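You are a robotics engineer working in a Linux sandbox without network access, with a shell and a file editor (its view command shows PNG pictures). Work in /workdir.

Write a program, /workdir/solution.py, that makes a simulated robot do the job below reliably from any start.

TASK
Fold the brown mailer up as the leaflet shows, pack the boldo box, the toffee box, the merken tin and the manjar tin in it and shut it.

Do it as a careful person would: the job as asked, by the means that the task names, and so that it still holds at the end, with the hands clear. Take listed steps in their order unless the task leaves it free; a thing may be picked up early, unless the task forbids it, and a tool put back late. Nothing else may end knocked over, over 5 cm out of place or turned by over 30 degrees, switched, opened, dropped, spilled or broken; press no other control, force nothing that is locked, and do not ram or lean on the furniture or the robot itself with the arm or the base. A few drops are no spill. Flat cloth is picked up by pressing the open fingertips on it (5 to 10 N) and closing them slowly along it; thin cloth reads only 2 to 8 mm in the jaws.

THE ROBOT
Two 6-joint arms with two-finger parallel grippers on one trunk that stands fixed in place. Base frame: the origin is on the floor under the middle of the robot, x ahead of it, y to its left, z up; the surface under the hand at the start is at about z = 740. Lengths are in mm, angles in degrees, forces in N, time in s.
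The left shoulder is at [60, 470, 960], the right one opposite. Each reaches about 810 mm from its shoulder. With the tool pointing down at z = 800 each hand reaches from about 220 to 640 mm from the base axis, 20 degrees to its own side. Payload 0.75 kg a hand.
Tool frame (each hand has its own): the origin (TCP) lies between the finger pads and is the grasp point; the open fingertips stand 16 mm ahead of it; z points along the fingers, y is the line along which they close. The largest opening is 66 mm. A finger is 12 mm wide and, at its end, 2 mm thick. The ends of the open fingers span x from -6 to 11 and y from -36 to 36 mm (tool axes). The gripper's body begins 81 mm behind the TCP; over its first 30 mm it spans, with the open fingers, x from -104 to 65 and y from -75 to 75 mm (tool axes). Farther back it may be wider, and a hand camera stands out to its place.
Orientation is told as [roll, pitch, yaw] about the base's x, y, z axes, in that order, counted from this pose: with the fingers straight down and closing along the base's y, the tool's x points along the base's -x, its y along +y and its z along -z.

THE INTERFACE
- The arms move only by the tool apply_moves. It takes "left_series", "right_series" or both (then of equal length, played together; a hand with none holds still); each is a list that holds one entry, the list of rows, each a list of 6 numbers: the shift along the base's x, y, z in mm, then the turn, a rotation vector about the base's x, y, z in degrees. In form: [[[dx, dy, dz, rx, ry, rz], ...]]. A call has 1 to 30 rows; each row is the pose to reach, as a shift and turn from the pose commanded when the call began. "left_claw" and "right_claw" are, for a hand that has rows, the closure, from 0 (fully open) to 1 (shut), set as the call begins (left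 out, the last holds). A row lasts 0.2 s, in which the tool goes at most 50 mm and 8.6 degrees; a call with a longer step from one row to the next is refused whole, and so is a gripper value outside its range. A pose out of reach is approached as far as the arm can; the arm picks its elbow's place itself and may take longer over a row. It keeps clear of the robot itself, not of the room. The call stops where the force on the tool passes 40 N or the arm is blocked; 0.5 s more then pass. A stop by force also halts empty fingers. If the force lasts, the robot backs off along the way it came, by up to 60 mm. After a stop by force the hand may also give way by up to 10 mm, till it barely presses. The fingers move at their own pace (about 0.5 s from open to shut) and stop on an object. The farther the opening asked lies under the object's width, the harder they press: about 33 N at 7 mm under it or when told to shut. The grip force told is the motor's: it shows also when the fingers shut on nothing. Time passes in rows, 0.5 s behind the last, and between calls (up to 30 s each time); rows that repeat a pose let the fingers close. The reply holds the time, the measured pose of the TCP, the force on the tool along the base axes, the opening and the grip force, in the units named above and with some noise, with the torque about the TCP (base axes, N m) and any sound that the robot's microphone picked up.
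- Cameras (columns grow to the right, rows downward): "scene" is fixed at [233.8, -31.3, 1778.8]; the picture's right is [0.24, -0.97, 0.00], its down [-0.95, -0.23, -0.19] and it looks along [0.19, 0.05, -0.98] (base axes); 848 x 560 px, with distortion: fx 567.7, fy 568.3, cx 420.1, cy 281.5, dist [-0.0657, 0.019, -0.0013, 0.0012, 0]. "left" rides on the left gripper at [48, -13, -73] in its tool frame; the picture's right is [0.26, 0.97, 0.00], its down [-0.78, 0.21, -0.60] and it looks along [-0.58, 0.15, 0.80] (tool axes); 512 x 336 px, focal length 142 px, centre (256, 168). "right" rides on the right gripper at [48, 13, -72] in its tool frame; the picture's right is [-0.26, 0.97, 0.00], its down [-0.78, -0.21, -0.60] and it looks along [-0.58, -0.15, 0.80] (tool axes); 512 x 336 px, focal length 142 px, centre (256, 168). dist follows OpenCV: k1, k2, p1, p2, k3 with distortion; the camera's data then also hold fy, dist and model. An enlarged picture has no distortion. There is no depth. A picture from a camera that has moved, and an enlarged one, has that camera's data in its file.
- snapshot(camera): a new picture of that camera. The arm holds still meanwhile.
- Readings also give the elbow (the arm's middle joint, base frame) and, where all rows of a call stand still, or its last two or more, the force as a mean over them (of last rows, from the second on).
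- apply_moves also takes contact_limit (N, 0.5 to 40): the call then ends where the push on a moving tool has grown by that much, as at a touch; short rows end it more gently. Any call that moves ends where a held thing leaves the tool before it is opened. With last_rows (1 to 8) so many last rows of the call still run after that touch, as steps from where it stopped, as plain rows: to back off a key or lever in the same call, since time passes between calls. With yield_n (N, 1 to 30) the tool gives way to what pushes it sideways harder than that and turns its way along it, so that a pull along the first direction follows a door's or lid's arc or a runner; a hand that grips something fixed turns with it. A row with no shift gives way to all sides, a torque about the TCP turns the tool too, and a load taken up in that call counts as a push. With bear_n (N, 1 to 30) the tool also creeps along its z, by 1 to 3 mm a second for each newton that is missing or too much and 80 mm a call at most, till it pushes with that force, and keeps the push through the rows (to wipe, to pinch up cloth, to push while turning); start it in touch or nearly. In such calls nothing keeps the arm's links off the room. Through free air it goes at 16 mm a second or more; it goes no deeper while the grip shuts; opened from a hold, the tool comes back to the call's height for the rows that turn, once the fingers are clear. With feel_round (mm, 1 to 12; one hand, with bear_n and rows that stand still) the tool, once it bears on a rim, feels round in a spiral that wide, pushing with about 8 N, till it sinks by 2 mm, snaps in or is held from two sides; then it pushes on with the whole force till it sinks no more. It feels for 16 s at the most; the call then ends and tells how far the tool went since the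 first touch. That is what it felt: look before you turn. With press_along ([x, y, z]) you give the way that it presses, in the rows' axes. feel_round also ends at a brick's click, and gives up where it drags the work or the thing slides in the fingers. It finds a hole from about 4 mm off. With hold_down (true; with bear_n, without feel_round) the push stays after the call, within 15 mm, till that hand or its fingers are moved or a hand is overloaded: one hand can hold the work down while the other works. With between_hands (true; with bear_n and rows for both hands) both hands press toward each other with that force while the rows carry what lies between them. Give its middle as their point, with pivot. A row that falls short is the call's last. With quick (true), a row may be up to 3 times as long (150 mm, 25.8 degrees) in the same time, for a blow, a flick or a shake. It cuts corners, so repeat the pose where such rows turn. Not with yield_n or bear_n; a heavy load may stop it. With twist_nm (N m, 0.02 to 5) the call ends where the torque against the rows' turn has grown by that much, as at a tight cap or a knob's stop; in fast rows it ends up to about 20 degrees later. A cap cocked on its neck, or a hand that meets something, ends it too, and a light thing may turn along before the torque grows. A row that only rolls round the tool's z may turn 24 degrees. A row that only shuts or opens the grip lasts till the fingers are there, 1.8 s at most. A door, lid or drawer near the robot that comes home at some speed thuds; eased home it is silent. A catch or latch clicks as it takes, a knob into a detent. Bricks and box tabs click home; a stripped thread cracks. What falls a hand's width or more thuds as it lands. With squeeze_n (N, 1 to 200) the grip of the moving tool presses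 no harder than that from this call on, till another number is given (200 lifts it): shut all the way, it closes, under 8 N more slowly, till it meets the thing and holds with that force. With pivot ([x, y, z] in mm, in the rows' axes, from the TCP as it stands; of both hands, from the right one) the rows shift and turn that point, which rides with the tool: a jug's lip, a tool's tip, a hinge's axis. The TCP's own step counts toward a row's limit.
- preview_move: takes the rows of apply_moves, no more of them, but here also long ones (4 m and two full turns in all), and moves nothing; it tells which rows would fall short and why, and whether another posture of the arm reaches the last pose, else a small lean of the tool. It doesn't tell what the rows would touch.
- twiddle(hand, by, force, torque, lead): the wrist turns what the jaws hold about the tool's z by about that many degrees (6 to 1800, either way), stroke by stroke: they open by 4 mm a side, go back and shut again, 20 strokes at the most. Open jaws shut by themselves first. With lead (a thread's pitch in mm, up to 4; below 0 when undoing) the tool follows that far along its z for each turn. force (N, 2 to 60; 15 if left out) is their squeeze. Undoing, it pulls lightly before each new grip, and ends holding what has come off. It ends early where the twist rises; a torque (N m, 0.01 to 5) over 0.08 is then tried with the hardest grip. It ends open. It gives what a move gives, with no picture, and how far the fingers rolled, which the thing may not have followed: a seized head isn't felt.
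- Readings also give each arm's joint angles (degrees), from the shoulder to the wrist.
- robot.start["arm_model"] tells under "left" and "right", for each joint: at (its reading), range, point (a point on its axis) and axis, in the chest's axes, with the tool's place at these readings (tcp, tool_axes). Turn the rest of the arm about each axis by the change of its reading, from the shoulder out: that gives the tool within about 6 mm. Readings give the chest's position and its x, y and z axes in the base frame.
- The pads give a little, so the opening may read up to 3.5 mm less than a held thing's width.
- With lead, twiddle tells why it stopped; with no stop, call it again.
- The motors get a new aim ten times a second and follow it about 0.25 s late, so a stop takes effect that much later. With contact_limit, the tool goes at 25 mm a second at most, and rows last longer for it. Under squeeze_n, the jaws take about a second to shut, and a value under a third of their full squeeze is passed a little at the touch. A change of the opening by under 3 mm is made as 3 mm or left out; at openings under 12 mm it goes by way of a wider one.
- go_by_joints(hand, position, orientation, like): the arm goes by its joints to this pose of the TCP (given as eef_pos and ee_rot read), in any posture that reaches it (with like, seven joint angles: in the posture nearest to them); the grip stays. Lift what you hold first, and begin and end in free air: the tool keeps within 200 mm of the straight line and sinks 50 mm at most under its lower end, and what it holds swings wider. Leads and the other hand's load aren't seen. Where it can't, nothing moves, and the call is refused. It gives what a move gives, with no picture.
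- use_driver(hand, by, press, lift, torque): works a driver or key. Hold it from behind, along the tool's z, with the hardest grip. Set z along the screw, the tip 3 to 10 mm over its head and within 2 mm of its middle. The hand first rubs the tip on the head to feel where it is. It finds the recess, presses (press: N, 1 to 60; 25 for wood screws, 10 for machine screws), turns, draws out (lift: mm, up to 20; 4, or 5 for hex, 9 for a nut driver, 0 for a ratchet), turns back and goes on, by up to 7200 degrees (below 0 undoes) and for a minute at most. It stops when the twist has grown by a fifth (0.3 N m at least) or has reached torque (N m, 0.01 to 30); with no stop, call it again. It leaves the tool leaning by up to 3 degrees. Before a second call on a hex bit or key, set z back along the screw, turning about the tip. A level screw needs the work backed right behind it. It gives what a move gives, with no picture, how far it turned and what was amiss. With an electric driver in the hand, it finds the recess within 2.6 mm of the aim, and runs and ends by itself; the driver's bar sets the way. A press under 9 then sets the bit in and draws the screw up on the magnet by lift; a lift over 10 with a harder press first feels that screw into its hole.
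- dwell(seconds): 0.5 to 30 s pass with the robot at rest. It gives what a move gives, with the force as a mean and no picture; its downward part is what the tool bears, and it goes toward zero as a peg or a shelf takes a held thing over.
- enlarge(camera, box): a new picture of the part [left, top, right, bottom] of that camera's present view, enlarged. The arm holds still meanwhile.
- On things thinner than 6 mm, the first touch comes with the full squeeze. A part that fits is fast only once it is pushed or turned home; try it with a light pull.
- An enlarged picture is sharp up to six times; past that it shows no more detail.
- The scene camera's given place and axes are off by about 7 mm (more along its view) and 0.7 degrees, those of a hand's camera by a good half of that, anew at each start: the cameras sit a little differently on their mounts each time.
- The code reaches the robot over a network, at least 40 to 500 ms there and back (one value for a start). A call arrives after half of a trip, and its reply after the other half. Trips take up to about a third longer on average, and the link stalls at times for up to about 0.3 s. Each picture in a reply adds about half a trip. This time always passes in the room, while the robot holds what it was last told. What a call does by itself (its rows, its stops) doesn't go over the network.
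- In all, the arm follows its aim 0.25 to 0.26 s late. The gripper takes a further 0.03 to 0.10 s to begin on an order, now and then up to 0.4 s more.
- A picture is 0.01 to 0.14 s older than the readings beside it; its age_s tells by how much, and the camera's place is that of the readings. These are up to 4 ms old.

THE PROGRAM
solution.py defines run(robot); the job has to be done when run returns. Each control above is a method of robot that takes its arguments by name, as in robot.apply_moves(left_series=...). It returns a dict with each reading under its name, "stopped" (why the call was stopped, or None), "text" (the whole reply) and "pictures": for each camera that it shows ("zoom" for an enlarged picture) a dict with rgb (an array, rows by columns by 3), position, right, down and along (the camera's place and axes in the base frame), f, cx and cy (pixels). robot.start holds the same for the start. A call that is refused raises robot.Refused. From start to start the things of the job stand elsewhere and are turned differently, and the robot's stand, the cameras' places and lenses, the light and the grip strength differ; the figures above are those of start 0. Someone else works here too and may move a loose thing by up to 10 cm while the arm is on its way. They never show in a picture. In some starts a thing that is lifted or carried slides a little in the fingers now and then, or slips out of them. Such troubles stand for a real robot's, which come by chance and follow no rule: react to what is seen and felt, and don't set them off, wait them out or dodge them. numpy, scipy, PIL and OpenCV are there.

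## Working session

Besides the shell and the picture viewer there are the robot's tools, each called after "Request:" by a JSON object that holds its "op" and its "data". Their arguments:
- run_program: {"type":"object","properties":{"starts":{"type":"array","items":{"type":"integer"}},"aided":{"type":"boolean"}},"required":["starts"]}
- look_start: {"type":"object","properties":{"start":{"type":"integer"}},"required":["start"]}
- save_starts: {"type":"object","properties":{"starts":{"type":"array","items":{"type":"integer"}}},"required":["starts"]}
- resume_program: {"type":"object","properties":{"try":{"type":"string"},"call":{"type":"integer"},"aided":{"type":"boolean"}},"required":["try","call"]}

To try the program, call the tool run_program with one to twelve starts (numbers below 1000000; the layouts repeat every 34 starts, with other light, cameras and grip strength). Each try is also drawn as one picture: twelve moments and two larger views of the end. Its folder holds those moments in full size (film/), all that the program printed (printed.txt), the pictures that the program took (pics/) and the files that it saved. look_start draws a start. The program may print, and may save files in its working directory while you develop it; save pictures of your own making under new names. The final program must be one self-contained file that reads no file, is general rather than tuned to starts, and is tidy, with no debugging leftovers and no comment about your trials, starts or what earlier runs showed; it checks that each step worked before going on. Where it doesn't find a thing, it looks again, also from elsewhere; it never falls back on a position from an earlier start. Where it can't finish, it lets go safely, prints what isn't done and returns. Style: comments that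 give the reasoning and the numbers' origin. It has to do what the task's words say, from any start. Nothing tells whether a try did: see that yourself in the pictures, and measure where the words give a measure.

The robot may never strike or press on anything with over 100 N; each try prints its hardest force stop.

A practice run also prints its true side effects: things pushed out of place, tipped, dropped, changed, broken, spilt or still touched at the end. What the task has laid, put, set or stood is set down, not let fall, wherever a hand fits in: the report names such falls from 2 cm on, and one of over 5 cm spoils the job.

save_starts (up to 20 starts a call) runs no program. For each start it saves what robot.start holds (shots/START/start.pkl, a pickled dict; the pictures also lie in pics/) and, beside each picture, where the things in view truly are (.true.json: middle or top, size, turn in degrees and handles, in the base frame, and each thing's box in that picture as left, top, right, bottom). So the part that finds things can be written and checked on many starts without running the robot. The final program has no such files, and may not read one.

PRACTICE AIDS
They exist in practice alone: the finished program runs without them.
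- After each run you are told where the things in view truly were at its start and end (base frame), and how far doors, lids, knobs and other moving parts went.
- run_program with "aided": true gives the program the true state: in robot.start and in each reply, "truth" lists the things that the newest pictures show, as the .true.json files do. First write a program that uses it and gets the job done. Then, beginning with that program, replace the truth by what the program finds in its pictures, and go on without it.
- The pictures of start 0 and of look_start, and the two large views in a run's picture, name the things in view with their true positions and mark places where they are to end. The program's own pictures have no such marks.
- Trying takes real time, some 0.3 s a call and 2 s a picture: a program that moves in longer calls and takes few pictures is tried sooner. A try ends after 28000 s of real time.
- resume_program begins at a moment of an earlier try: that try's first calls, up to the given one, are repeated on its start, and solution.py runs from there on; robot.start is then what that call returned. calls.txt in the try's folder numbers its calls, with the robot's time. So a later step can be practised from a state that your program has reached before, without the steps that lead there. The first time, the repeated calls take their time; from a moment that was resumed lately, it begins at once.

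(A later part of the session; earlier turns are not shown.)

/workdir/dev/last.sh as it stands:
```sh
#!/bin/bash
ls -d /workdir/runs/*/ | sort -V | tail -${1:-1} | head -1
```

```bash
cd /workdir; cat src/p1_base.py
```

```text
import re

import cv2
import numpy as np
from scipy.ndimage import map_coordinates
from scipy.spatial.transform import Rotation

X, Y, Z = np.eye(3)
DOWN = np.diag([-1.0, 1, -1])       # tool axes with the fingers straight down, closing along y
TIP = np.array([2.5, 0, 16.0])      # midway between the fingertips, in tool axes
HANDS = ('left', 'right')
SIDE = {'left': 1, 'right': -1}


class Failed(Exception):
    """A step could not be done; the text says which."""


def vec(*a):
    return np.array(a, float)


def unit(v):
    return v / np.linalg.norm(v)


def rot(axis, deg=1.0):
    """Rotation matrix of the rotation vector axis * deg (degrees)."""
    x, y, z = np.radians(np.asarray(axis, float) * deg)
    a = (x * x + y * y + z * z) ** 0.5 + 1e-12
    k = np.array([[0, -z, y], [z, 0, -x], [-y, x, 0]]) / a
    return np.eye(3) + np.sin(a) * k + (1 - np.cos(a)) * k @ k


def rvec(R):
    return np.degrees(Rotation.from_matrix(R).as_rotvec())


def cross(a, b):
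    return a[..., [1, 2, 0]] * b[..., [2, 0, 1]] - a[..., [2, 0, 1]] * b[..., [1, 2, 0]]


def refine(misses, x, prior, spread, tolerances):
    """Gauss-Newton steps on misses (in units of their noise), with x held near its prior. Each step
    discounts the misses beyond its tolerance. Returns x and its remaining spread."""
    for tolerance in tolerances:
        r = misses(x)
        J = np.column_stack([(misses(x + 0.01 * step) - r) / 0.01 for step in np.diag(spread)])
        weight = 1 / (1 + (r / tolerance) ** 2)
        inverse = np.linalg.inv(J.T @ (weight[:, None] * J) + np.eye(len(x)))
        x = x - spread * (inverse @ (J.T @ (weight * r) + (x - prior) / spread))
    return x, spread * np.sqrt(np.diag(inverse))


def tool(azimuth, tilt, spin=0.0):
    """Tool axes with the fingers tilted from straight down toward the azimuth, then spun about
    themselves. With no spin the jaws close sideways, at +-90 in the plane of the tilt."""
    return rot(Z, azimuth) @ rot(Y, -tilt) @ DOWN @ rot(Z, spin)


def given_pose(picture):
    """A camera's place and its axes (right, down, along) as the robot tells them."""
    axes = np.column_stack([picture['right'], picture['down'], picture['along']])
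    return np.array(picture['position'], float), Rotation.from_matrix(axes).as_matrix()


# ---------------------------------------------------------------- the arms

class Arm:
    """One arm: where its tool truly is for given readings, and what to command to get there."""

    JOINTS = [0, 1, 3, 4, 5, 6]     # the third of the seven listed joints is a dummy
    # Corrections to the readings, with their expected size: joint zeros (deg), give under
    # gravity (deg per N m), the hand camera's seat (mm, deg) and the arm's foot (mm, deg).
    PRIOR = np.r_[np.zeros(6), 0, 0.25, 0.2, 0, 0, np.zeros(12)]
    SPREAD = np.r_[1, 1, 1, 3, 3, 3, 0.1, 0.2, 0.3, 0.3, 0.3, 3, 3, 3, 0.4, 0.4, 0.4, 10, 10, 10, 0.6, 0.6, 0.6]
    GIVE = vec(0.7, 0.16, 0.14, 0.85, 0.35, 2.0)     # of the joints' servos, degrees per N m

    def __init__(self, hand, start):
        model = start['arm_model'][hand]
        chest = np.array(start['chest position'], float)
        self.hand = hand
        self.zero = np.array(model['at'])[self.JOINTS]
        self.range = np.array(model['range'])[self.JOINTS]
        self.points = np.array(model['point'])[self.JOINTS] + chest
        self.axes = np.array([unit(a) for a in np.array(model['axis'])[self.JOINTS]])
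        self.tcp = np.array(model['tcp']) + chest
        self.tcp_axes = Rotation.from_matrix(np.array(model['tool_axes']).T).as_matrix()
        self.wrist = self.tcp_axes.T @ (self.tcp - self.points[4]) + TIP     # from the wrist to the tip
        self.fix = self.PRIOR.copy()
        self.offset = (-8 * Z, np.eye(3))       # the robot itself allows for about so much sag
        self.parked = self.solve(self.chain, vec(330, 380 * SIDE[hand], 950), DOWN, self.zero)
        self.read(start)
        self.restart()

    def chain(self, q):
        """Tip, tool axes, Jacobian (per degree) and gravity torques at joint angles q."""
        R, t, A, P = np.eye(3), np.zeros(3), np.zeros((6, 3)), np.zeros((6, 3))
        for i in range(6):
            A[i], P[i] = R @ self.axes[i], R @ self.points[i] + t
            r = rot(self.axes[i], q[i] - self.zero[i])
            t, R = t + R @ (self.points[i] - r @ self.points[i]), R @ r
        tcp, R = R @ self.tcp + t, R @ self.tcp_axes
        tip = tcp + R @ TIP
        # Link masses (kg) and their middles, estimated for an arm of this size.
        mass = vec(0, 0.8, 0.35, 0.4, 0.15, 0.65)
        middle = np.array([P[0], 0.3 * P[1] + 0.7 * P[2], (P[2] + P[3]) / 2, (P[3] + P[4]) / 2,
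                           P[4] + 45 * R[:, 2], tcp + R @ vec(-15, 0, -105)])
        lever = np.cumsum((mass[:, None] * middle)[::-1], 0)[::-1] - np.cumsum(mass[::-1])[::-1, None] * P
        gravity = 9.81e-3 * (A * cross(lever, -Z)).sum(1)
        return tip, R, np.vstack([np.radians(cross(A, tip - P)).T, A.T]), gravity

    def true(self, q, fix=None):
        """Like chain, for where the tool truly is when the joints read q."""
        fix = self.fix if fix is None else fix
        gravity = self.chain(q)[3]
        tip, R, J, _ = self.chain(q + fix[:6] + np.r_[0, fix[6:11]] * gravity)
        foot, turn = self.points[1], rot(fix[20:23])
        return foot + turn @ (tip - foot) + fix[17:20], turn @ R, J, gravity

    @staticmethod
    def solve(model, tip, R, q):
        """Joint angles near q at which the model reaches the pose, or None."""
        for _ in range(25):
            p, Q, J, _ = model(q)
            miss = np.r_[tip - p, rvec(R @ Q.T)]
            if np.abs(miss).max() < 0.02:
                return q
            step = np.linalg.solve(J.T @ J + 1e-5 * np.eye(6), J.T @ miss)
            q = q + step * min(1, 25 / np.abs(step).max())
        return None

    def reach(self, tip, R, q):
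        """Joint readings for a true pose, or None if it lies within 4 degrees of a joint's stop."""
        q = self.solve(self.true, tip, R, q)
        inside = q is not None and (q > self.range[:, 0] + 4).all() and (q < self.range[:, 1] - 4).all()
        return q if inside else None

    def posture(self, tip, R, flipped):
        """Joint readings for a true pose, with the wrist bent its usual way or the other; or None."""
        wrist = tip - R @ self.wrist
        q = self.solve(self.chain, wrist + DOWN @ self.wrist, DOWN, self.zero)
        for roll, spin in ((0, 0), (70, 0), (-70, 0), (0, 120), (140, -120), (-140, 120)):
            found = None if q is None else self.solve(self.true, tip, R, np.r_[q[:3], roll, 50, spin])
            if found is not None:
                if (found[4] < 0) != flipped:
                    found = found * (1, 1, 1, 1, -1, 1) + (0, 0, 0, 180, 0, 180)
                return self.reach(tip, R, (found + 180) % 360 - 180)
        return None

    def read(self, reply):
        R = Rotation.from_euler('xyz', reply[self.hand + '_ee_rot'], degrees=True).as_matrix() @ DOWN
        self.reading = (np.array(reply[self.hand + '_eef_pos']) + R @ TIP, R)
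        joints = np.array(reply[self.hand + '_joint angles'])[self.JOINTS]
        q = self.solve(self.chain, *self.reading, joints)
        self.q = joints if q is None else q
        self.tip, self.R = self.true(self.q)[:2]
        self.force = np.array(reply[self.hand + '_contact_force'])
        self.width = reply[self.hand + '_gripper_width']

    def restart(self):
        """Take the present pose as the commanded one, as the robot does after a stop."""
        self.command = self.reading
        self.aim, self.push = (self.tip, self.R), np.zeros(3)
        self.aim_q, self.strain, self.drag = self.q.copy(), np.zeros(6), np.zeros(6)

    def strain_for(self, q, push):
        """How far the soft joints must be commanded beyond q for the tip to push with that force."""
        return self.GIVE * (np.degrees(self.chain(q)[2][:3].T) @ push / 1000)

    def command_for(self, q, strain, drag):
        """The pose to command so that the joints come to rest at q. Each joint stops short by its
        friction on the side it comes from (drag, -1 to 1) and sags under gravity. The numbers
        (degrees, and degrees per N m) were fitted to readings of free moves."""
        gravity = self.chain(q)[3]
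        friction = vec(0.09, 0.28 + 0.07 * abs(gravity[1]), 0.45, 0.22, 0.2, 0.18)
        tip, R = self.chain(q + strain + friction * drag - vec(0, 0.15, 0.07, 0.4, 0.25, 0) * gravity)[:2]
        return tip + self.offset[0], self.offset[1] @ R

    def learn(self):
        """In free air, what is left between aim and pose is an offset of the command."""
        tip, R = self.chain(self.aim_q)[:2]
        self.offset = (self.offset[0] + tip - self.reading[0], R @ self.reading[1].T @ self.offset[1])
        self.aim_q = self.q.copy()

    def seat(self, picture):
        """The hand camera's nominal place and axes, from the tip and in tool axes."""
        tip, R = self.reading
        place, axes = given_pose(picture)
        return R.T @ (place - tip), R.T @ axes

    def camera(self, q, seat, fix=None):
        """The hand camera's true place and axes."""
        fix = self.fix if fix is None else fix
        tip, R = self.true(q, fix)[:2]
        return tip + R @ (seat[0] + fix[11:14]), R @ rot(fix[14:17]) @ seat[1]

    def calibrate(self, sights):
        """Fit the corrections to (joints, seat, measured camera pose); returns the misses in mm."""
        def misses(fix):
            poses = [(self.camera(q, seat, fix), seen) for q, seat, seen in sights]
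            return np.array([np.r_[p - seen[0], 3 * rvec(R @ seen[1].T)] for (p, R), seen in poses])

        # A picture places the camera to about 0.4 mm; one degree counts as 3 mm.
        self.fix = refine(lambda f: misses(f).ravel() / 0.4, self.fix, self.PRIOR, self.SPREAD, (30, 4, 2.5, 2.5))[0]
        self.tip, self.R = self.true(self.q)[:2]
        self.aim = self.true(self.aim_q)[:2]
        return np.linalg.norm(misses(self.fix), axis=1)


class Rig:
    """Moves the fingertips along paths given in true coordinates."""

    def __init__(self, robot):
        self.robot = robot
        self.arm = {h: Arm(h, robot.start) for h in HANDS}

    def take(self, reply):
        if 'left_eef_pos' in reply:
            for arm in self.arm.values():
                arm.read(reply)
        return reply

    def plan(self, ways, speed):
        """Rows for each hand. A way point is (tip, axes) or (tip, axes, force to push with);
        None keeps the tip or the axes as they are."""
        last = {h: (a.aim, a.push, a.aim_q, a.strain, a.drag) for h, a in self.arm.items() if h in ways}
        rows = {h: [] for h in ways}
        for i in range(max(len(w) for w in ways.values())):
            legs = {}
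            for h, way in ways.items():
                (p0, R0), f0 = last[h][:2]
                p1, R1, f1 = (*way[min(i, len(way) - 1)], np.zeros(3))[:3]
                legs[h] = (np.zeros(3) if p1 is None else p1 - p0, np.zeros(3) if R1 is None else rvec(R1 @ R0.T), f1 - f0)
            # A row lasts 0.2 s; 6.5 degrees leave room under the limit of 8.6 for friction's share.
            count = max(max(np.linalg.norm(leg, axis=1) / (0.2 * speed, 6.5, 5)) for leg in legs.values())
            count = max(1, int(np.ceil(count - 1e-6)))
            for h, (shift, turn, rise) in legs.items():
                for _ in range(count):
                    (p, R), push, q0, strain0, drag = last[h]
                    pose, push = (p + shift / count, rot(turn, 1 / count) @ R), push + rise / count
                    q = self.arm[h].reach(*pose, q0)
                    if q is None:
                        raise Failed(f'the {h} hand cannot reach {np.round(pose[0])}')
                    strain = self.arm[h].strain_for(q, push)
                    last[h] = (pose, push, q, strain, np.clip(drag + (q + strain - q0 - strain0) / 0.04, -1, 1))
                    rows[h].append(last[h])
        return rows

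    def move(self, ways, speed=150, claw=None, hold=0, free=False, carrying=False, **options):
        """Play way points of one or both hands; returns why the robot stopped, or None.
        free says that the move ends touching nothing, so its miss can be learned from."""
        rows = self.plan(ways, speed)
        steps = {h: [(row, self.arm[h].command_for(*row[2:])) for row in r + r[-1:] * hold] for h, r in rows.items()}
        for _ in range(40):
            steps = self.within_limits(steps)
            call = dict(options)
            for h, step in steps.items():
                tip, R = self.arm[h].command
                call[h + '_series'] = [[np.r_[p - Q @ TIP - tip + R @ TIP, rvec(Q @ R.T)].tolist() for _, (p, Q) in step[:30]]]
                if claw and h in claw:
                    call[h + '_claw'] = float(claw[h])
            reply = self.take(self.robot.apply_moves(**call))
            stop = reply['stopped'] or ('out of reach' if 'out of reach' in reply['text'] else None)
            if stop and (carrying or 'left the tool' not in stop):
                for arm in self.arm.values():
                    arm.restart()
                return stop
            # Card that gives way between the fingers is told as a lost load; the move then goes on.
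            row = re.search(r'in row (\d+)', reply['text']) if stop else None
            done = max(1, int(row[1]) - 1) if row else 30
            for h, step in steps.items():
                arm = self.arm[h]
                (arm.aim, arm.push, arm.aim_q, arm.strain, arm.drag), arm.command = step[:done][-1]
            steps = {h: step[done:] for h, step in steps.items()}
            rest = len(next(iter(steps.values())))
            if stop:        # a stop takes the push off both hands
                for h, arm in self.arm.items():
                    same = ((arm.aim, arm.push, arm.aim_q, arm.strain, arm.drag), arm.command)
                    steps[h], arm.command = steps.get(h) or [same] * max(rest, 1), arm.reading
            elif not rest:
                break
        for h in (ways if free is True else free or ()):
            self.arm[h].learn()
        return None

    def within_limits(self, steps):
        """Split the rows that the corrections have made longer than 50 mm or 8.6 degrees."""
        out = {h: [] for h in steps}
        last = {h: self.arm[h].command for h in steps}
        for both in zip(*steps.values()):
            legs = {h: (p - last[h][0], rvec(R @ last[h][1].T)) for h, (_, (p, R)) in zip(steps, both)}
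            parts = 1 + int(max(max(np.linalg.norm(d) / 46, np.linalg.norm(w) / 8.4) for d, w in legs.values()))
            for h, (row, command) in zip(steps, both):
                out[h] += [(row, (last[h][0] + legs[h][0] * k / parts, rot(legs[h][1], k / parts) @ last[h][1]))
                           for k in range(1, parts + 1)]
                last[h] = command
        return out

    def swing(self, hand, q, halvings=3):
        """Go by the joints to the angles q, through free air; a way that is refused as too wide is halved."""
        arm = self.arm[hand]
        if np.abs(q - arm.aim_q).max() < 3:
            return
        tip, R = arm.command_for(q, 0, 0)
        angles = Rotation.from_matrix(R @ DOWN).as_euler('xyz', degrees=True)
        try:
            reply = self.take(self.robot.go_by_joints(hand=hand, position=(tip - R @ TIP).tolist(),
                                                      orientation=angles.tolist(), like=np.insert(q, 2, 0).tolist()))
        except self.robot.Refused:
            if not halvings:
                raise Failed(f'the {hand} arm finds no way to {np.round(tip)}')
            half = (arm.aim_q + q) / 2
            half[4] = np.copysign(max(abs(half[4]), 12), half[4])       # a straight wrist has no clear posture
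            self.swing(hand, half, halvings - 1)
            return self.swing(hand, q, halvings - 1)
        arm.restart()
        if reply['stopped']:
            raise Failed(f'the {hand} arm was stopped on its way')
        arm.command, arm.aim, arm.aim_q = (tip, R), arm.true(q)[:2], q

    def park(self, hand):
        """Take the hand up and aside, out of the other's way and of the scene camera's view."""
        arm = self.arm[hand]
        self.swing(hand, np.r_[arm.parked[:3], arm.aim_q[3:]])

    def travel(self, hand, tip, R, flipped=False):
        """Bring the hand to a pose in free air. The wrist is turned round at the parking place."""
        arm = self.arm[hand]
        q = arm.posture(tip, R, flipped)
        if q is None:
            raise Failed(f'the {hand} hand cannot reach {np.round(tip)}')
        if np.abs(q - arm.aim_q)[3:].max() > 45:
            self.park(hand)
            self.swing(hand, np.r_[arm.parked[:3], q[3:]])
        self.swing(hand, q)

    def settle(self, hands, within=0.8):
        """Repeat the last aim in free air till the tips are that close to it."""
        for _ in range(3):
            off = [h for h in hands if np.linalg.norm(self.arm[h].tip - self.arm[h].aim[0]) > within]
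            if not off:
                break
            self.move({h: [(None, None)] for h in off}, free=True)

    def picture(self, camera):
        return self.take(self.robot.snapshot(camera=camera))['pictures'][camera]
```

```bash
cd /workdir; cat src/p2_model.py; cat dev/b.sh dev/lg.sh dev/mk.py dev/dog.py
```

```text
# ---------------------------------------------------------------- the mailer

# Flat blank, measured in enlarged pictures: u runs from the floor's middle toward the lid, v to the
# left, w up from the card's middle plane. A panel: its parent, a point and the direction of its
# crease (a positive turn folds it up), and its outline; the left half is given, the right mirrored.
CARD = 2.8
FRONT, LID, TUCK, TUCK_END = 56.5, 115.4, 225.0, 276.5          # creases along u
WING, EAR, OUTER, TOP, INNER, INNER_END = 91.8, 99.8, 103.4, 162.3, 169.0, 224.5    # along v
FRONT_END = 114.0
ACROSS = {
    'floor': (None, None, None, [(FRONT, OUTER), (-FRONT, OUTER)]),
    'front': ('floor', (-FRONT, 0), Y, [(-FRONT, EAR), (-FRONT_END, EAR), (-FRONT_END, 11), (-106, 7), (-104, 0)]),
    'back': ('floor', (FRONT, 0), -Y, [(LID, EAR), (FRONT, EAR)]),
    'lid': ('back', (LID, 0), -Y, [(TUCK, WING), (LID, WING)]),
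    'tuck': ('lid', (TUCK, 0), -Y, [(TUCK_END, 66), (274.9, 74), (270.3, 80.8), (263.5, 85.4), (255.5, 87), (TUCK, 87)]),
}
SIDEWAYS = {
    'front ear': ('front', (0, EAR), X, [(-59.5, EAR), (-59.5, 146.5), (-64, 151), (-97, 151), (-111, 127), (-112.5, EAR)]),
    'back ear': ('back', (0, EAR), X, [(112.5, EAR), (111, 127), (97, 151), (64, 151), (59.5, 146.5), (59.5, EAR)]),
    'outer': ('floor', (0, OUTER), X, [(57.5, OUTER), (57.5, TOP), (-57.5, TOP), (-57.5, OUTER)]),
    'top': ('outer', (0, TOP), X, [(53.5, TOP), (53.5, INNER), (-53.5, INNER), (-53.5, TOP)]),
    'inner': ('top', (0, INNER), X, [(53.2, INNER), (50, INNER_END), (-50, INNER_END), (-53.2, INNER)]),
    'wing': ('lid', (0, WING), X, [(218, WING), (200, 141), (164, 141), (141, 127), (129.5, 116.5), (122, 107), (116.5, WING)]),
}


def all_panels():
    panels = {}
    for name, (parent, point, axis, half) in ACROSS.items():
        panels[name] = (parent, point, axis, np.array(half + [(u, -v) for u, v in half[::-1] if v]))
    for hand, s in SIDE.items():
        for name, (parent, point, axis, outline) in SIDEWAYS.items():
            parent = parent if parent in ACROSS else f'{hand} {parent}'
            panels[f'{hand} {name}'] = (parent, (0, s * point[1]), s * axis, np.array(outline[::s]) * (1, s))
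    return panels


PANELS = all_panels()


class Mailer:
    """Where the mailer lies and how far each crease is folded."""

    def __init__(self, origin, yaw, folds=None):
        self.origin, self.yaw = np.array(origin, float), yaw       # the table under the floor's middle
        self.folds = {name: 0.0 for name in PANELS if name != 'floor'} | (folds or {})

    def but(self, folds):
        return Mailer(self.origin, self.yaw, self.folds | folds)

    def at(self, u, v, z=0.0):
        """A point given in the mailer's own axes, z above the table."""
        return self.origin + rot(Z, self.yaw) @ vec(u, v, z)

    def along(self, u, v, z=0.0):
        return rot(Z, self.yaw) @ vec(u, v, z)

    def own(self, point):
        return rot(Z, -self.yaw) @ (point - self.origin)

    def frame(self, name):
        """Turn and shift that take a panel's flat (u, v, w) to the base frame."""
        parent, point, axis, _ = PANELS[name]
        if parent is None:
            return rot(Z, self.yaw), self.origin + CARD / 2 * Z
        R, t = self.frame(parent)
        turn, point = rot(axis, self.folds[name]), vec(*point, 0)
        return R @ turn, t + R @ (point - turn @ point)

    def on(self, name, u, v, w=0.0):
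        R, t = self.frame(name)
        return R @ vec(u, v, w) + t
#!/bin/bash
# b.sh eNN run mark
cd /workdir/dev; cat x[0-9].py $1.py > _e.py; python3 mk.py _e.py $2 $3 && timeout 300 python3 dry.py
#!/bin/bash
# compact log of the last run; $1: extra sed
grep -v "[a-z0-9]\. [lr] \|over \|above\|   at\|park\|unpin" $(/workdir/dev/last.sh)/log.txt | sed 's/ e \[[^]]*\]//g; s/  */ /g; s/\[ /[/g; s/ \]/]/g' | cut -c1-190
"""mk.py experiment.py [rundir mark]: builds ../solution.py"""
import sys,glob,pickle,base64,os
os.chdir('/workdir/dev')
parts=[open(f).read() for f in sorted(glob.glob('../src/p*.py'))]+[open('harness.py').read()]
fix=pickle.load(open('fix.pkl','rb'))
parts.append('FIX = '+repr({s:{h:[round(float(x),3) for x in v] for h,v in d.items()} for s,d in fix.items()})+'\n')
if len(sys.argv)>2:
    d=sys.argv[2]; d=d if os.path.isdir(d) else glob.glob(f'../runs/{d}*')[0]
    n,b=pickle.load(open(d+'/marks.pkl','rb'))[sys.argv[3]]
    parts.append(f'RESUME = ({n}, {base64.b64encode(b)!r})\n'); print('resume',os.path.basename(d),'call',n)
else: parts.append('RESUME = None\n')
parts+=[open(sys.argv[1]).read(),open('dog.py').read()]
src='\n'.join(parts); compile(src,'solution.py','exec'); open('../solution.py','w').write(src)

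import threading as _th, os as _os, sys as _sys, time as _time, faulthandler as _fh
_inner_run = run
def run(robot):
    """practice only: end the process if it computes for 120 s without a call, or runs past the limit"""
    beat = [_time.time()]; t0 = _time.time()
    class Watched:
        def __getattr__(s, k):
            f = getattr(robot, k)
            if k in ('start', 'Refused'): return f
            def g(*a, **kw):
                beat[0] = None
                try: return f(*a, **kw)
                finally: beat[0] = _time.time()
            return g
    def dog():
        while True:
            _time.sleep(2); b = beat[0]
            if (b and _time.time() - b > 120) or _time.time() - t0 > globals().get('LIMIT', 900):
                _fh.dump_traceback(file=open('dog.txt', 'w')); _os._exit(3)
    _th.Thread(target=dog, daemon=True).start()
    _inner_run(Watched())
```

```bash
cd /workdir/dev; for f in x0 x1 x2 x3 x4; do echo "#### $f"; cat $f.py; done
```

```text
#### x0
def lean(m, az, tilt, s):
    """tool for the hand of side s; az: direction the fingers point to, in the mailer's axes; jaws close in the plane of the tilt"""
    return tool(m.yaw + az, tilt, -90 * s)
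def finger(point, R, width, outward):
    return point - R[:, 1] * np.sign(R[:, 1] @ outward) * width / 2
SNAP = set(); STRICT = True
HAND = {1: 'left', -1: 'right'}
def mover(rig):
    def go(tag, ways, speed=100, flip=False, **k):
        if tag in ('over', 'above', 'pin above'):
            for h, w in ways.items(): rig.travel(h, *w[0][:2], flip)
        r = rig.move(ways, speed, **k); keep = LAST['r']
        if tag in SNAP: rig.robot.snapshot(camera='scene')
        LAST['r'] = keep; m = truth_mailer()
        log(f'[{CALLS[0]}]', tag, *[f"{h[0]} {m.own(rig.arm[h].tip)} e {rig.arm[h].tip - rig.arm[h].aim[0]} F {np.round(rig.arm[h].force).astype(int)} w{rig.arm[h].width:.0f}" for h in ways],
            *[f"(o {np.round(a.force).astype(int)})" for h, a in rig.arm.items() if h not in ways and a.tip[2] < 810], '|', m.origin[:2], m.yaw, TRUTH['brown mailer']['tilt'], ' '.join(f'{short(k)}={v:.0f}' for k, v in m.folds.items() if abs(v) > 1.5))
        if r and 'force' in r and STRICT: raise Failed(r)
        return r
    go.rig = rig
    return go
#### x1
def low(R, width=0):
    return 8 * abs(R[2, 0]) + (width / 2 + 2) * abs(R[2, 1])
def hold(go, m, H, u, v, R, force=15):
    go('above', {H: [(m.at(u, v, 30), R)]}, 200, claw={H: 1}, free=True)
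    go('hold', {H: [(m.at(u, v, CARD + low(R)), None), (None, None, -force * Z)]}, 60)
class Flap:
    def __init__(s, hinge, out, L, R): s.hinge, s.out, s.L, s.R = hinge, out, L, R
    def pad(s, h, z, push=np.zeros(3)):
        return (finger(s.hinge + h * s.out + (z + 8 * abs(s.R[2, 0])) * Z, s.R, 66, s.out), s.R, push)
    def arc(s, th, f=8, d=0):
        c, n = np.cos(np.radians(th)), np.sin(np.radians(th))
        return s.pad(s.L * c + 1.4 * n, 1.4 + s.L * n - 1.4 * c - d, -f * (c * s.out + n * Z))
    def where(s, arm):
        p = arm.tip + arm.R[:, 1] * np.sign(arm.R[:, 1] @ s.out) * 33 - s.hinge; h, z = p @ s.out, p[2] - 8 * abs(s.R[2, 0]); return f'(r {np.hypot(h, z - 1.4) - s.L:.1f} z {z:.1f} a {np.degrees(np.arctan2(z, h)):.0f})'
def padlift(rig, go, flaps, top=42, F=8):
    def each(f): return {h: f(k) for h, k in flaps.items()}
    def where(): log('   at', *[k.where(rig.arm[h]) for h, k in flaps.items()])
    go('above', each(lambda k: [k.pad(k.L + 3, 40)]), 200, claw=each(lambda k: 0), free=list(flaps))
    go('pre', each(lambda k: [k.pad(k.L + 3, 10)]), free=list(flaps))
    go('touch', each(lambda k: [k.pad(k.L + 3, 0), k.pad(k.L + 3, 0, -5 * Z)]), 40); where()
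    go('push', each(lambda k: [k.pad(k.L, 0, -6 * Z - 5 * k.out), k.pad(k.L, 0, -6 * Z - F * k.out)]), 40); where()
    if STEP:
        for t in (0, 4, 8, 14, 20, 30, 40, top + 8): go(f'lift{t}', each(lambda k: [k.arc(t, F)]), 40); where()
    else: go('lift', each(lambda k: [k.arc(t, F) for t in np.arange(0, top + 11, 4)]), 40, hold=3); where()
    go('off', each(lambda k: [k.arc(top, F), k.arc(top - 8, 5), k.arc(top - 16, 2), k.pad(k.L + 7, k.L * 0.35), k.pad(k.L + 7, 5)]), 40)
STEP = False
def begin(robot):
    rig = Rig(robot); c = TRUTH['brown mailer']['centre']; n = {313: 20, 358: 23, 333: 14}[int(c[0])]
    for h in HANDS:
        a = rig.arm[h]; a.fix = np.array(FIX[n][h]); a.read(robot.start); a.restart()
    rig.move({h: [(vec(330, 250 * s, 900), DOWN)] for h, s in SIDE.items()}, 200, free=True)
    rig.picture('scene')
    return rig
#### x2
def edgeroll(rig, go, h, P, o, L, R0, th0, tops, S=15, N=16, b=5, wait=0, release=True, pin=None):
    """P: point on the crease at the table; o: outward; L: crease to edge"""
    a = cross(o, Z); c, n = np.cos(np.radians(th0)), np.sin(np.radians(th0))
    edge = L * c + 1.4 * n; w0 = min(66, edge + b + 3.5 + 8 * n); pre = -3.5 if th0 < 5 else 0
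    B = P - (b + 1) * o + (CARD + 7 * abs(R0[2, 0]) + (1.2 if pre else 0)) * Z
    def pose(r, w, push=0, up=0, slip=0):
        T = rot(a, r); return (B + slip * o + T @ ((w / 2 + 1) * o + up * Z), T @ R0, -push * Z)
    go('over', {h: [pose(pre, w0, 0, 90)]}, 200, claw={h: 1 - w0 / 66}, squeeze_n=200)
    go('above', {h: [pose(pre, w0, 0, 20 + L * n)]}, 150, free=[h])
    go('pre', {h: [pose(pre, w0, 0, 8)]}, 60, free=[h])
    go('down', {h: [pose(pre, w0), pose(pre, w0, N)]}, 40)
    w = edge + b - 2
    go('shut', {h: [pose(pre, w, N, 0, 1)]}, 40, claw={h: 1 - (edge - 7) / 66}, squeeze_n=S, hold=5)
    if pre: B = B - 1.2 * Z
    for r in tops:
        w = rig.arm[h].width + 2; slip = np.clip(edge + b - w, 0, b)
        if go(f'roll{r}', {h: [pose(x, w, N, 0, slip) for x in np.linspace(pre, r, 5)[1:]]}, 60): break
        pre = r
        log('      T', LAST['r'][h + '_wrist_torque'], 'rot err', rvec(rig.arm[h].R @ rig.arm[h].aim[1].T))
    if pin: pin()
    if wait: rig.take(rig.robot.dwell(seconds=wait))
    if release:
        back = (0.57 if wait else 0.5) * (th0 + pre) - th0 + 2
        w = rig.arm[h].width + 2; slip = np.clip(edge + b - w, 0, b)
        go('back', {h: [pose(x, w, N, 0, slip) for x in np.linspace(pre, back, 5)[1:]] + [pose(back, w, 6, 0, slip)]}, 60)
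        w1 = min(66, w + 3)
        go('open', {h: [pose(back, w1, 0, 1, slip)]}, 60, claw={h: 1 - w1 / 66}, hold=3)
        go('up', {h: [pose(back, w1, 0, 70, slip)]}, 100)
    return pose
def faceroll(rig, go, h, P, o, L, R0, th0, tops, r=15, N=10, wait=0):
    a = cross(o, Z); H = P + 1.4 * Z; c, n = np.cos(np.radians(th0)), np.sin(np.radians(th0))
    def pose(th, push=0, up=0):
        T = rot(a, th - 90); return (H + T @ ((r + up) * Z), T @ R0, -push * Z)
    w0 = min(66, (L - r) * c + 26); mid = (L + r) / 2 * c
    go('over', {h: [(H + mid * o + 95 * Z, R0)]}, 200, claw={h: 1 - w0 / 66}, squeeze_n=200, free=[h])
    go('down', {h: [(H + mid * o + r * Z, R0)]}, 80, free=[h])
    go('shut', {h: [pose(90)]}, 25, claw={h: 1}, hold=4)
    th = 90
    for t in tops:
        if go(f'roll{t}', {h: [pose(x, N) for x in np.linspace(th, t, 5)[1:]]}, 60): break
        th = t; log('      T', LAST['r'][h + '_wrist_torque'], 'rot err', rvec(rig.arm[h].R @ rig.arm[h].aim[1].T))
    for _ in range(int(np.ceil(wait / 30))): rig.take(rig.robot.dwell(seconds=min(wait, 30)))
    go('held', {h: [pose(th, N)]})
    go('back', {h: [pose(x, N) for x in np.linspace(th, 88, 6)[1:]] + [pose(88)]}, 60)
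    go('open', {h: [pose(85)]}, 60, claw={h: 1 - 24 / 66}, hold=3)
    go('up', {h: [pose(85, 0, 70)]}, 100)
def drag(rig, go, m, goal, N=8, u=-15):
    def ways(f): return {h: f(s) for h, s in SIDE.items()}
    def P(k, s, z, push=0):
        d = goal.at(u, 148 * s) - m.at(u, 148 * s)
        return (k.at(u, 148 * s, z), tool(k.yaw - 90 * s, 13, 180), push * (0.35 * d / max(15, np.linalg.norm(d)) * (k is not m) - Z))
    go('above', ways(lambda s: [(m.at(u, 200 * s, 150), P(m, s, 0)[1]), P(m, s, 70), P(m, s, 15)]), 200, claw=ways(lambda s: 1), free=True)
    go('press', ways(lambda s: [P(m, s, CARD + 2), P(m, s, CARD + 2, N)]), 50)
    mids = [Mailer(m.origin + k * (goal.origin - m.origin), m.yaw + k * (goal.yaw - m.yaw)) for k in np.linspace(0, 1, 7)[1:]]
    for k in mids[1::2]: go('drag', ways(lambda s: [P(k, s, CARD + 2, N)]), 50)
    for _ in range(3):
        miss = {h: (P(goal, s, 0)[0] - rig.arm[h].tip) * (1, 1, 0) for h, s in SIDE.items()}
        if max(np.linalg.norm(d) for d in miss.values()) < 3: break
        go('more', {h: [(rig.arm[h].aim[0] + 0.8 * miss[h], None, rig.arm[h].push)] for h in HANDS}, 30)
    if 'DRY' in globals(): TRUTH['brown mailer'].update(centre=list(goal.origin), yaw=goal.yaw - 90)
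    go('up', {h: [(rig.arm[h].tip, None), (rig.arm[h].tip + 90 * Z + goal.along(0, 30 * s), None)] for h, s in SIDE.items()}, 80)
def sideroll(rig, go, s, e, tops, tau=33, v=131, r=36, N=6, wait=0, entry=47, pin=None, unpin=None, S=200):
    m = truth_mailer(); flip = e > 0; arm = rig.arm[HAND[s]]
    h = HAND[s]; a = cross(m.along(e, 0), Z); H = m.at(e * FRONT, s * v, 1.4); R0 = rot(m.along(1, 0), -s * tau) @ tool(m.yaw, 0, 90 * s if flip else -90 * s)
    def pose(th, push=0, back=0):
        T = rot(a, th - 90); return (H + T @ (r * Z - back * R0[:, 2]), T @ R0, -push * Z)
    go('over', {h: [pose(70, 0, 110), pose(entry + 8, 0, 70)]}, 200, flip, claw={h: 0}, squeeze_n=S, free=[h])
    if pin: pin()
    go('pre', {h: [pose(entry + 4, 0, 35)]}, 60, free=[h])
    go('in', {h: [pose(entry + 2, 0, 10), pose(entry)]}, 40)
    go('half', {h: [pose(entry + 2)]}, 25, claw={h: 0.55}, hold=4)
    go('shut', {h: [pose(entry + 4)]}, 25, claw={h: 1}, hold=6)
    go('rise', {h: [pose(entry + 10, N)]}, 40)
    if unpin: unpin()
    th = entry + 10
    for t in tops:
        if go(f'roll{t}', {h: [pose(x, N) for x in np.linspace(th, t, 5)[1:]]}, 60): break
        th = t; log('      T', LAST['r'][h + '_wrist_torque'], 'rot err', rvec(arm.R @ arm.aim[1].T), arm.q)
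    for _ in range(int(np.ceil(wait / 30))): rig.take(rig.robot.dwell(seconds=min(wait, 30)))
    go('held', {h: [pose(th, N)]})
    go('back', {h: [pose(x, N) for x in np.linspace(th, 84, 8)[1:]] + [pose(84)]}, 60)
    go('open', {h: [pose(82)]}, 60, claw={h: 1 - 36 / 66}, hold=3)
    go('out', {h: [pose(82, 0, 50), (pose(82, 0, 110)[0] + m.along(0, 30 * s), None)]}, 100)
def park(go, h): go.rig.park(h)

def pin(go, s, u=0, v=85, force=10, tilt=20):
    m = truth_mailer(); R = tool(m.yaw - 90 * s, tilt, 180); H = HAND[s]
    go('pin above', {H: [(m.at(u, s * v + s * 30, 110), R), (m.at(u, s * v, 15), R)]}, 200, claw={H: 1}, free=True)
    go('pin', {H: [(m.at(u, s * v, CARD + low(R)), None), (None, None, -force * Z)]}, 60)
def unpin(rig, go, s):
    a = rig.arm[HAND[s]]; go('unpin', {HAND[s]: [(None, None), (a.aim[0] - 120 * a.R[:, 2], None)]}, 120)
#### x3
def earlift(rig, go, s, e, top=20):
    m = truth_mailer(); h = HAND[s]
    pin(go, -s, u=70 if e > 0 else -50, v=60, force=14)
    padlift(rig, go, {h: Flap(m.at(80 * e, EAR * s), m.along(0, s), 51.2, lean(m, -90 * s, 8, s))}, top=top, F=7)
    go('clear', {h: [(rig.arm[h].aim[0] + 70 * Z, None)]})
def earroll(rig, go, s, e, tau, v, top=54, S=20, N=10, wait=0, pin=None):
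    m = truth_mailer(); h = HAND[s]; arm = rig.arm[h]; o = m.along(e, 0); a = cross(o, Z); name = 'back' if e > 0 else 'front'
    R0 = rot(m.along(1, 0), -s * tau) @ tool(m.yaw, 0, 90 * s if tau < 20 else -90 * s); H = m.at(e * FRONT, s * v, 1.4)
    ear = f'{h} {name} ear'; p0, p1 = [(m.on(ear, e * u, s * v) - H) @ o for u in (59.5, 111)]
    mid, w0 = (p0 + p1) / 2, min(66, p1 - p0 + 14); z = 1.4 + 7 * abs(R0[2, 0])
    def pose(r, push=0, up=0): T = rot(a, r); return (H + T @ (mid * o + z * Z + up * -R0[:, 2]), T @ R0, -push * Z)
    go('over', {h: [pose(0, 0, 90)]}, 200, claw={h: 1 - w0 / 66}, squeeze_n=200, free=[h])
    go('pre', {h: [pose(0, 0, 10)]}, 80, free=[h])
    go('down', {h: [pose(0, 0, 1)]}, 40)
    go('shut', {h: [pose(0, 0, 1)]}, 40, claw={h: 1 - (p1 - p0 - 14) / 66}, squeeze_n=S, hold=5); log('      grip', LAST['r'][h + '_grip_force'], 'edge', p0, p1)
    r0 = 0
    for r in (10, top):
        if go(f'roll{r}', {h: [pose(x, N) for x in np.linspace(r0, r, 5)]}, 60): break
        r0 = r; log('      grip', LAST['r'][h + '_grip_force'], 'rot err', rvec(arm.R @ arm.aim[1].T))
    if pin: pin()
    if wait: rig.take(rig.robot.dwell(seconds=wait))
    th0 = m.folds[name]; back = 0.55 * (th0 + r0) - th0 + 8
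    go('back', {h: [pose(x, N) for x in np.linspace(r0, back, 5)[1:]] + [pose(back, N)]}, 60)
    w1 = min(66, arm.width + 7)
    go('open', {h: [pose(back, 4)]}, 60, claw={h: 1 - w1 / 66}, hold=3)
    go('up1', {h: [pose(back, 0, 12)]}, 60)
    go('up', {h: [pose(back, 0, 70), (pose(back, 0, 70)[0] + 30 * Z, R0)]}, 100)
#### x4
def earpush(rig, go, s, e, top=145, wait=29, spin=90, az=(25, -20), rad=37, z0=(24, 16), tilt=48, wall=88):
    m = truth_mailer(); h = HAND[s]; name = 'back' if e > 0 else 'front'; ear = f'{h} {name} ear'; a0, w0 = m.folds[ear], m.folds[name]
    def pose(al, off=0, back=0):
        k = m.but({ear: al, name: np.interp(al, (a0, a0 + 25), (w0, wall))}); Q, t = k.frame(ear); n = -Q[:, 2]
        R = tool(m.yaw - s * (90 + e * np.interp(al, (0, 140), az)), tilt, spin * s)
        return (k.on(ear, e * (FRONT + np.interp(al, (80, 135), z0)), s * (EAR + rad), -CARD / 2) + n * (7 * abs(n @ R[:, 0]) + 2 * abs(n @ R[:, 1]) + off) - back * R[:, 2], R)
    go('over', {h: [pose(a0, 10, 110), pose(a0, 10, 45)]}, 200, claw={h: 1}, free=[h])
    go('near', {h: [pose(a0, 8)]}, 60, free=[h])
    al = a0
    for t in (45, 90, top):
        go(f'ear{t}', {h: [pose(x) for x in np.linspace(al, t, 5)]}, 50); al = t
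    rig.take(rig.robot.dwell(seconds=wait)); go('held', {h: [pose(al)]})
    z0 = (z0[1] - 3,) * 2
    go('back', {h: [pose(x) for x in np.linspace(al, 85, 6)] + [pose(75, 4)]}, 120)
    go('out', {h: [pose(75, 4, 100)]}, 120)
def precrease(rig, go, s, top=165, wait=20, F=8):
    m = truth_mailer(); h = HAND[s]; out = m.along(0, s); R = lean(m, -90 * s, 8, -s)
    def pad(p, push=np.zeros(3)): return (finger(p, R, 66, out), R, push)
    def arc(g, off=0):
        k = m.but({h + ' outer': 0, h + ' top': g / 2, h + ' inner': g / 2}); Q, t = k.frame(h + ' inner')
        d = np.interp(g, (55, 90), (0, 14))
        return pad(k.on(h + ' inner', -5, s * (INNER_END - d), -CARD / 2 - off), -np.interp(g, (45, 75), (F, 0)) * s * Q[:, 1])
    E = m.at(-5, s * INNER_END)
    go('above', {h: [pad(E + 3 * out + 90 * Z), pad(E + 3 * out + 40 * Z)]}, 200, claw={h: 0}, free=[h])
    go('pre', {h: [pad(E + 3 * out + 10 * Z)]}, free=[h])
    go('touch', {h: [pad(E + 3 * out), pad(E + 3 * out, -5 * Z)]}, 40)
    go('push', {h: [pad(E, -6 * Z - 5 * out), pad(E, -6 * Z - F * out)]}, 40)
    g = 0
    for t in (24, 55, 90, 130, top):
        go(f'arc{t}', {h: [arc(x) for x in np.linspace(g, t, 7)]}, 40); g = t
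    rig.take(rig.robot.dwell(seconds=wait))
    go('back', {h: [arc(x) for x in np.linspace(top, 105, 6)] + [arc(92, 4)]}, 50)
    go('up', {h: [(arc(92, 4)[0] + 60 * Z, R)]}, 100)
def servo(go, h, tag, way, along, n=3, tol=0.8, most=16, **k):
    """way ends at a pose; the push along the given directions is trimmed till the tip is there"""
    arm = go.rig.arm[h]; r = go(tag + '.', {h: way}, 40, **k)
    for _ in range(n):
        miss = sum(d * (d @ (arm.aim[0] - arm.tip)) for d in along)
        if r or np.linalg.norm(miss) < tol: break
        push = arm.push + 1.0 * miss; push *= min(1, most / np.linalg.norm(push))
        r = go(tag + '.', {h: [(None, None, push)]}, 40)
    go.rig.robot.snapshot(camera='scene'); log('   ', tag, 'push', truth_mailer().own(arm.push + truth_mailer().origin)); go(tag, {h: [(None, None, arm.push)]})
    return r
def scoop(rig, go, s, top=84, W=44, u=-14, wait=20):
    m = truth_mailer(); h = HAND[s]; out = m.along(0, s)
    def pad(p, push=np.zeros(3), tilt=52, w=W): R = lean(m, -90 * s, tilt, -s); return (finger(p, R, w, out), R, push)
    def arc(th, off=0):
        k = m.but({h + ' outer': th}); Q, t = k.frame(h + ' outer')
        return pad(k.on(h + ' outer', u, s * (TOP - 5), -CARD / 2 - off), np.zeros(3), np.interp(th, (45, 88), (52, 35)))
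    E = m.at(u, s * TOP, 4)
    go('above', {h: [pad(E + 45 * out + 90 * Z), pad(E + 42 * out + 30 * Z)]}, 200, True, claw={h: 1 - W / 66}, free=[h])
    go('pre', {h: [pad(E + 40 * out + 2 * Z)]}, free=[h])
    go('push', {h: [pad(E + 3 * out)]}, 40)
    go('out45', {h: [arc(x) for x in np.linspace(10, 45, 8)]}, 40)
    go('out', {h: [arc(x) for x in np.linspace(45, top + 4, 8)]}, 40)
    rig.take(rig.robot.dwell(seconds=wait))
    go('out', {h: [arc(x) for x in np.linspace(top, 40, 8)] + [arc(38, 5)]}, 60)
def rollin(rig, go, s, t2=11, top=89, W=44, u=-14):
    m = truth_mailer(); h = HAND[s]; out = m.along(0, s); arm = rig.arm[h]; t0 = m.folds[h + ' outer']
    def pad(p, push=np.zeros(3), tilt=52, w=W): R = lean(m, -90 * s, tilt, -s); return (finger(p, R, w, out), R, push)
    def arc(th, d=16, off=0):
        k = m.but({h + ' outer': th})
        return pad(k.on(h + ' outer', u, s * (TOP - d), -CARD / 2 - off), -np.interp(th, (t0, 85), (0, 3)) * out, np.interp(th, (45, 88), (52, 35)))
    go('in', {h: [arc(t0, 0, 6), arc(t0, 17, 4)]}, 40)
    servo(go, h, 'out', [arc(x) for x in np.linspace(t0, top, 8)], [out], tol=1.5)
    P = lambda d: m.at(u, s * (OUTER + 1.4 + (90 - top) * np.interp(d, (20, 40), (1, 0))), 60.3 - d)
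    side = lambda: out * (out @ arm.push)
    servo(go, h, 'untilt', [pad(P(20), side(), t2)], [out])
    go('w40', {h: [pad(P(34), 0 * out, t2, 40)]}, 40, claw={h: 1 - 40 / 66}, hold=2)
    servo(go, h, 'deep', [pad(P(54), 0 * out, t2, 34)], [Z], claw={h: 1 - 34 / 66}, hold=2, tol=2)
    go('w24', {h: [pad(P(54), arm.push, t2, 24)]}, 40, claw={h: 1 - 24 / 66}, hold=3)
    unpin(rig, go, -s); mark('w24', rig)
    go('w0', {h: [(arm.tip + 6 * out, None)]}, 40, claw={h: 1}, hold=6)
    go('w0', {h: [(None, None)]}, 40, hold=10)
    go('open', {h: [(arm.tip, arm.R)]}, 40, claw={h: max(0, 1 - (arm.width + 16) / 66)}, hold=3)
    go("up", {h: [(arm.tip - 100 * arm.R[:, 2], None)]}, 80)
def earpress(rig, go, s, F=14, top=95, a=34, tilt=46):
    """hand of side s rights both walls by its own side's ears"""
    m = truth_mailer(); h = HAND[s]; arm = rig.arm[h]; R = tool(m.yaw - 90 * s, tilt, 0)
    def spots(k): return [k.on(f'{h} {n} ear', e * np.interp(a, (27, 51), (111, 97)), s * (EAR + a)) for n, e in (('front', -1), ('back', 1))]
    def pose(k, up=0, push=0): p = spots(k); return ((p[0] + p[1]) / 2 + up * Z + 6 * R[:, 2] + 9.3 * R[:, 0] * np.sign(R[2, 0]), R, -push * Z)
    def claw(k): p = spots(k); return {h: np.clip(1 - (np.linalg.norm(p[0] - p[1]) - 2) / 66, 0, 1)}
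    log('   spots', *[m.own(p) for p in spots(m)])
    go('over', {h: [pose(m, 70), pose(m, 12)]}, 150, claw=claw(m), free=[h], squeeze_n=200)
    go('on', {h: [pose(m), pose(m, 0, F)]}, 40)
    for t in (1 / 3, 2 / 3, 1):
        k = m.but({n: m.folds[n] + t * (top - m.folds[n]) for n in ('front', 'back')})
        go('right', {h: [pose(k, 0, F)]}, 40, claw=claw(k), hold=3)
def squeeze(rig, go, s, steps=((22, 42), (32, 36), (40, 24), (46, 0))):
    m = truth_mailer(); h = HAND[s]; out = m.along(0, s); arm = rig.arm[h]; R = lean(m, -90 * s, 0, -s)
    def pad(d, w, off=0, push=0): return (finger(m.at(-5, s * (OUTER + 1.4 + off), 60.3 - d), R, w, out), R, -push * Z)
    go('over', {h: [pad(-60, 52, 12), pad(-15, 52, 12)]}, 150, claw={h: 1 - 52 / 66}, free=[h], squeeze_n=200)
    go('down', {h: [pad(12, 52, 10), pad(14, 52, 3)]}, 40)
    for d, w in steps:
        go('squeeze', {h: [pad(d, max(w, 9))]}, 40, claw={h: 1 - w / 66}, hold=3)
    for _ in range(2): go('squeeze', {h: [pad(46, 9)]}, 40, hold=10)
    go('open', {h: [pad(46, 9)]}, 40, claw={h: 1 - 26 / 66}, hold=3)
    go('up', {h: [pad(-50, 9)]}, 80)
def shift(rig, go, s, goal, v=60):
    m = truth_mailer(); h = HAND[s]
    def pose(k, back=0):
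        R = rot(cross(k.along(-1, 0), Z), m.folds['front'] - 90) @ rot(k.along(1, 0), -s * 8) @ tool(k.yaw, 0, 90 * s)
        R = rot(R[:, 2], 0) @ R
        return (Mailer(k.origin, k.yaw, m.folds).on('front', -FRONT - 30, s * v) - back * R[:, 2], R)
    go('over', {h: [pose(m, 90), pose(m, 40)]}, 150, claw={h: 1 - 24 / 66}, free=[h], squeeze_n=200)
    go('down', {h: [pose(m)]}, 80, free=[h])
    go('grip', {h: [pose(m)]}, claw={h: 1}, hold=4)
    go('slide', {h: [pose(goal)]}, 40, free=[h]); rig.settle([h])
    if 'DRY' in globals(): TRUTH['brown mailer'].update(centre=list(goal.origin), yaw=goal.yaw - 90)
    go('open', {h: [pose(goal)]}, claw={h: 1 - 24 / 66}, hold=3)
    go('up', {h: [pose(goal, 90)]})
```

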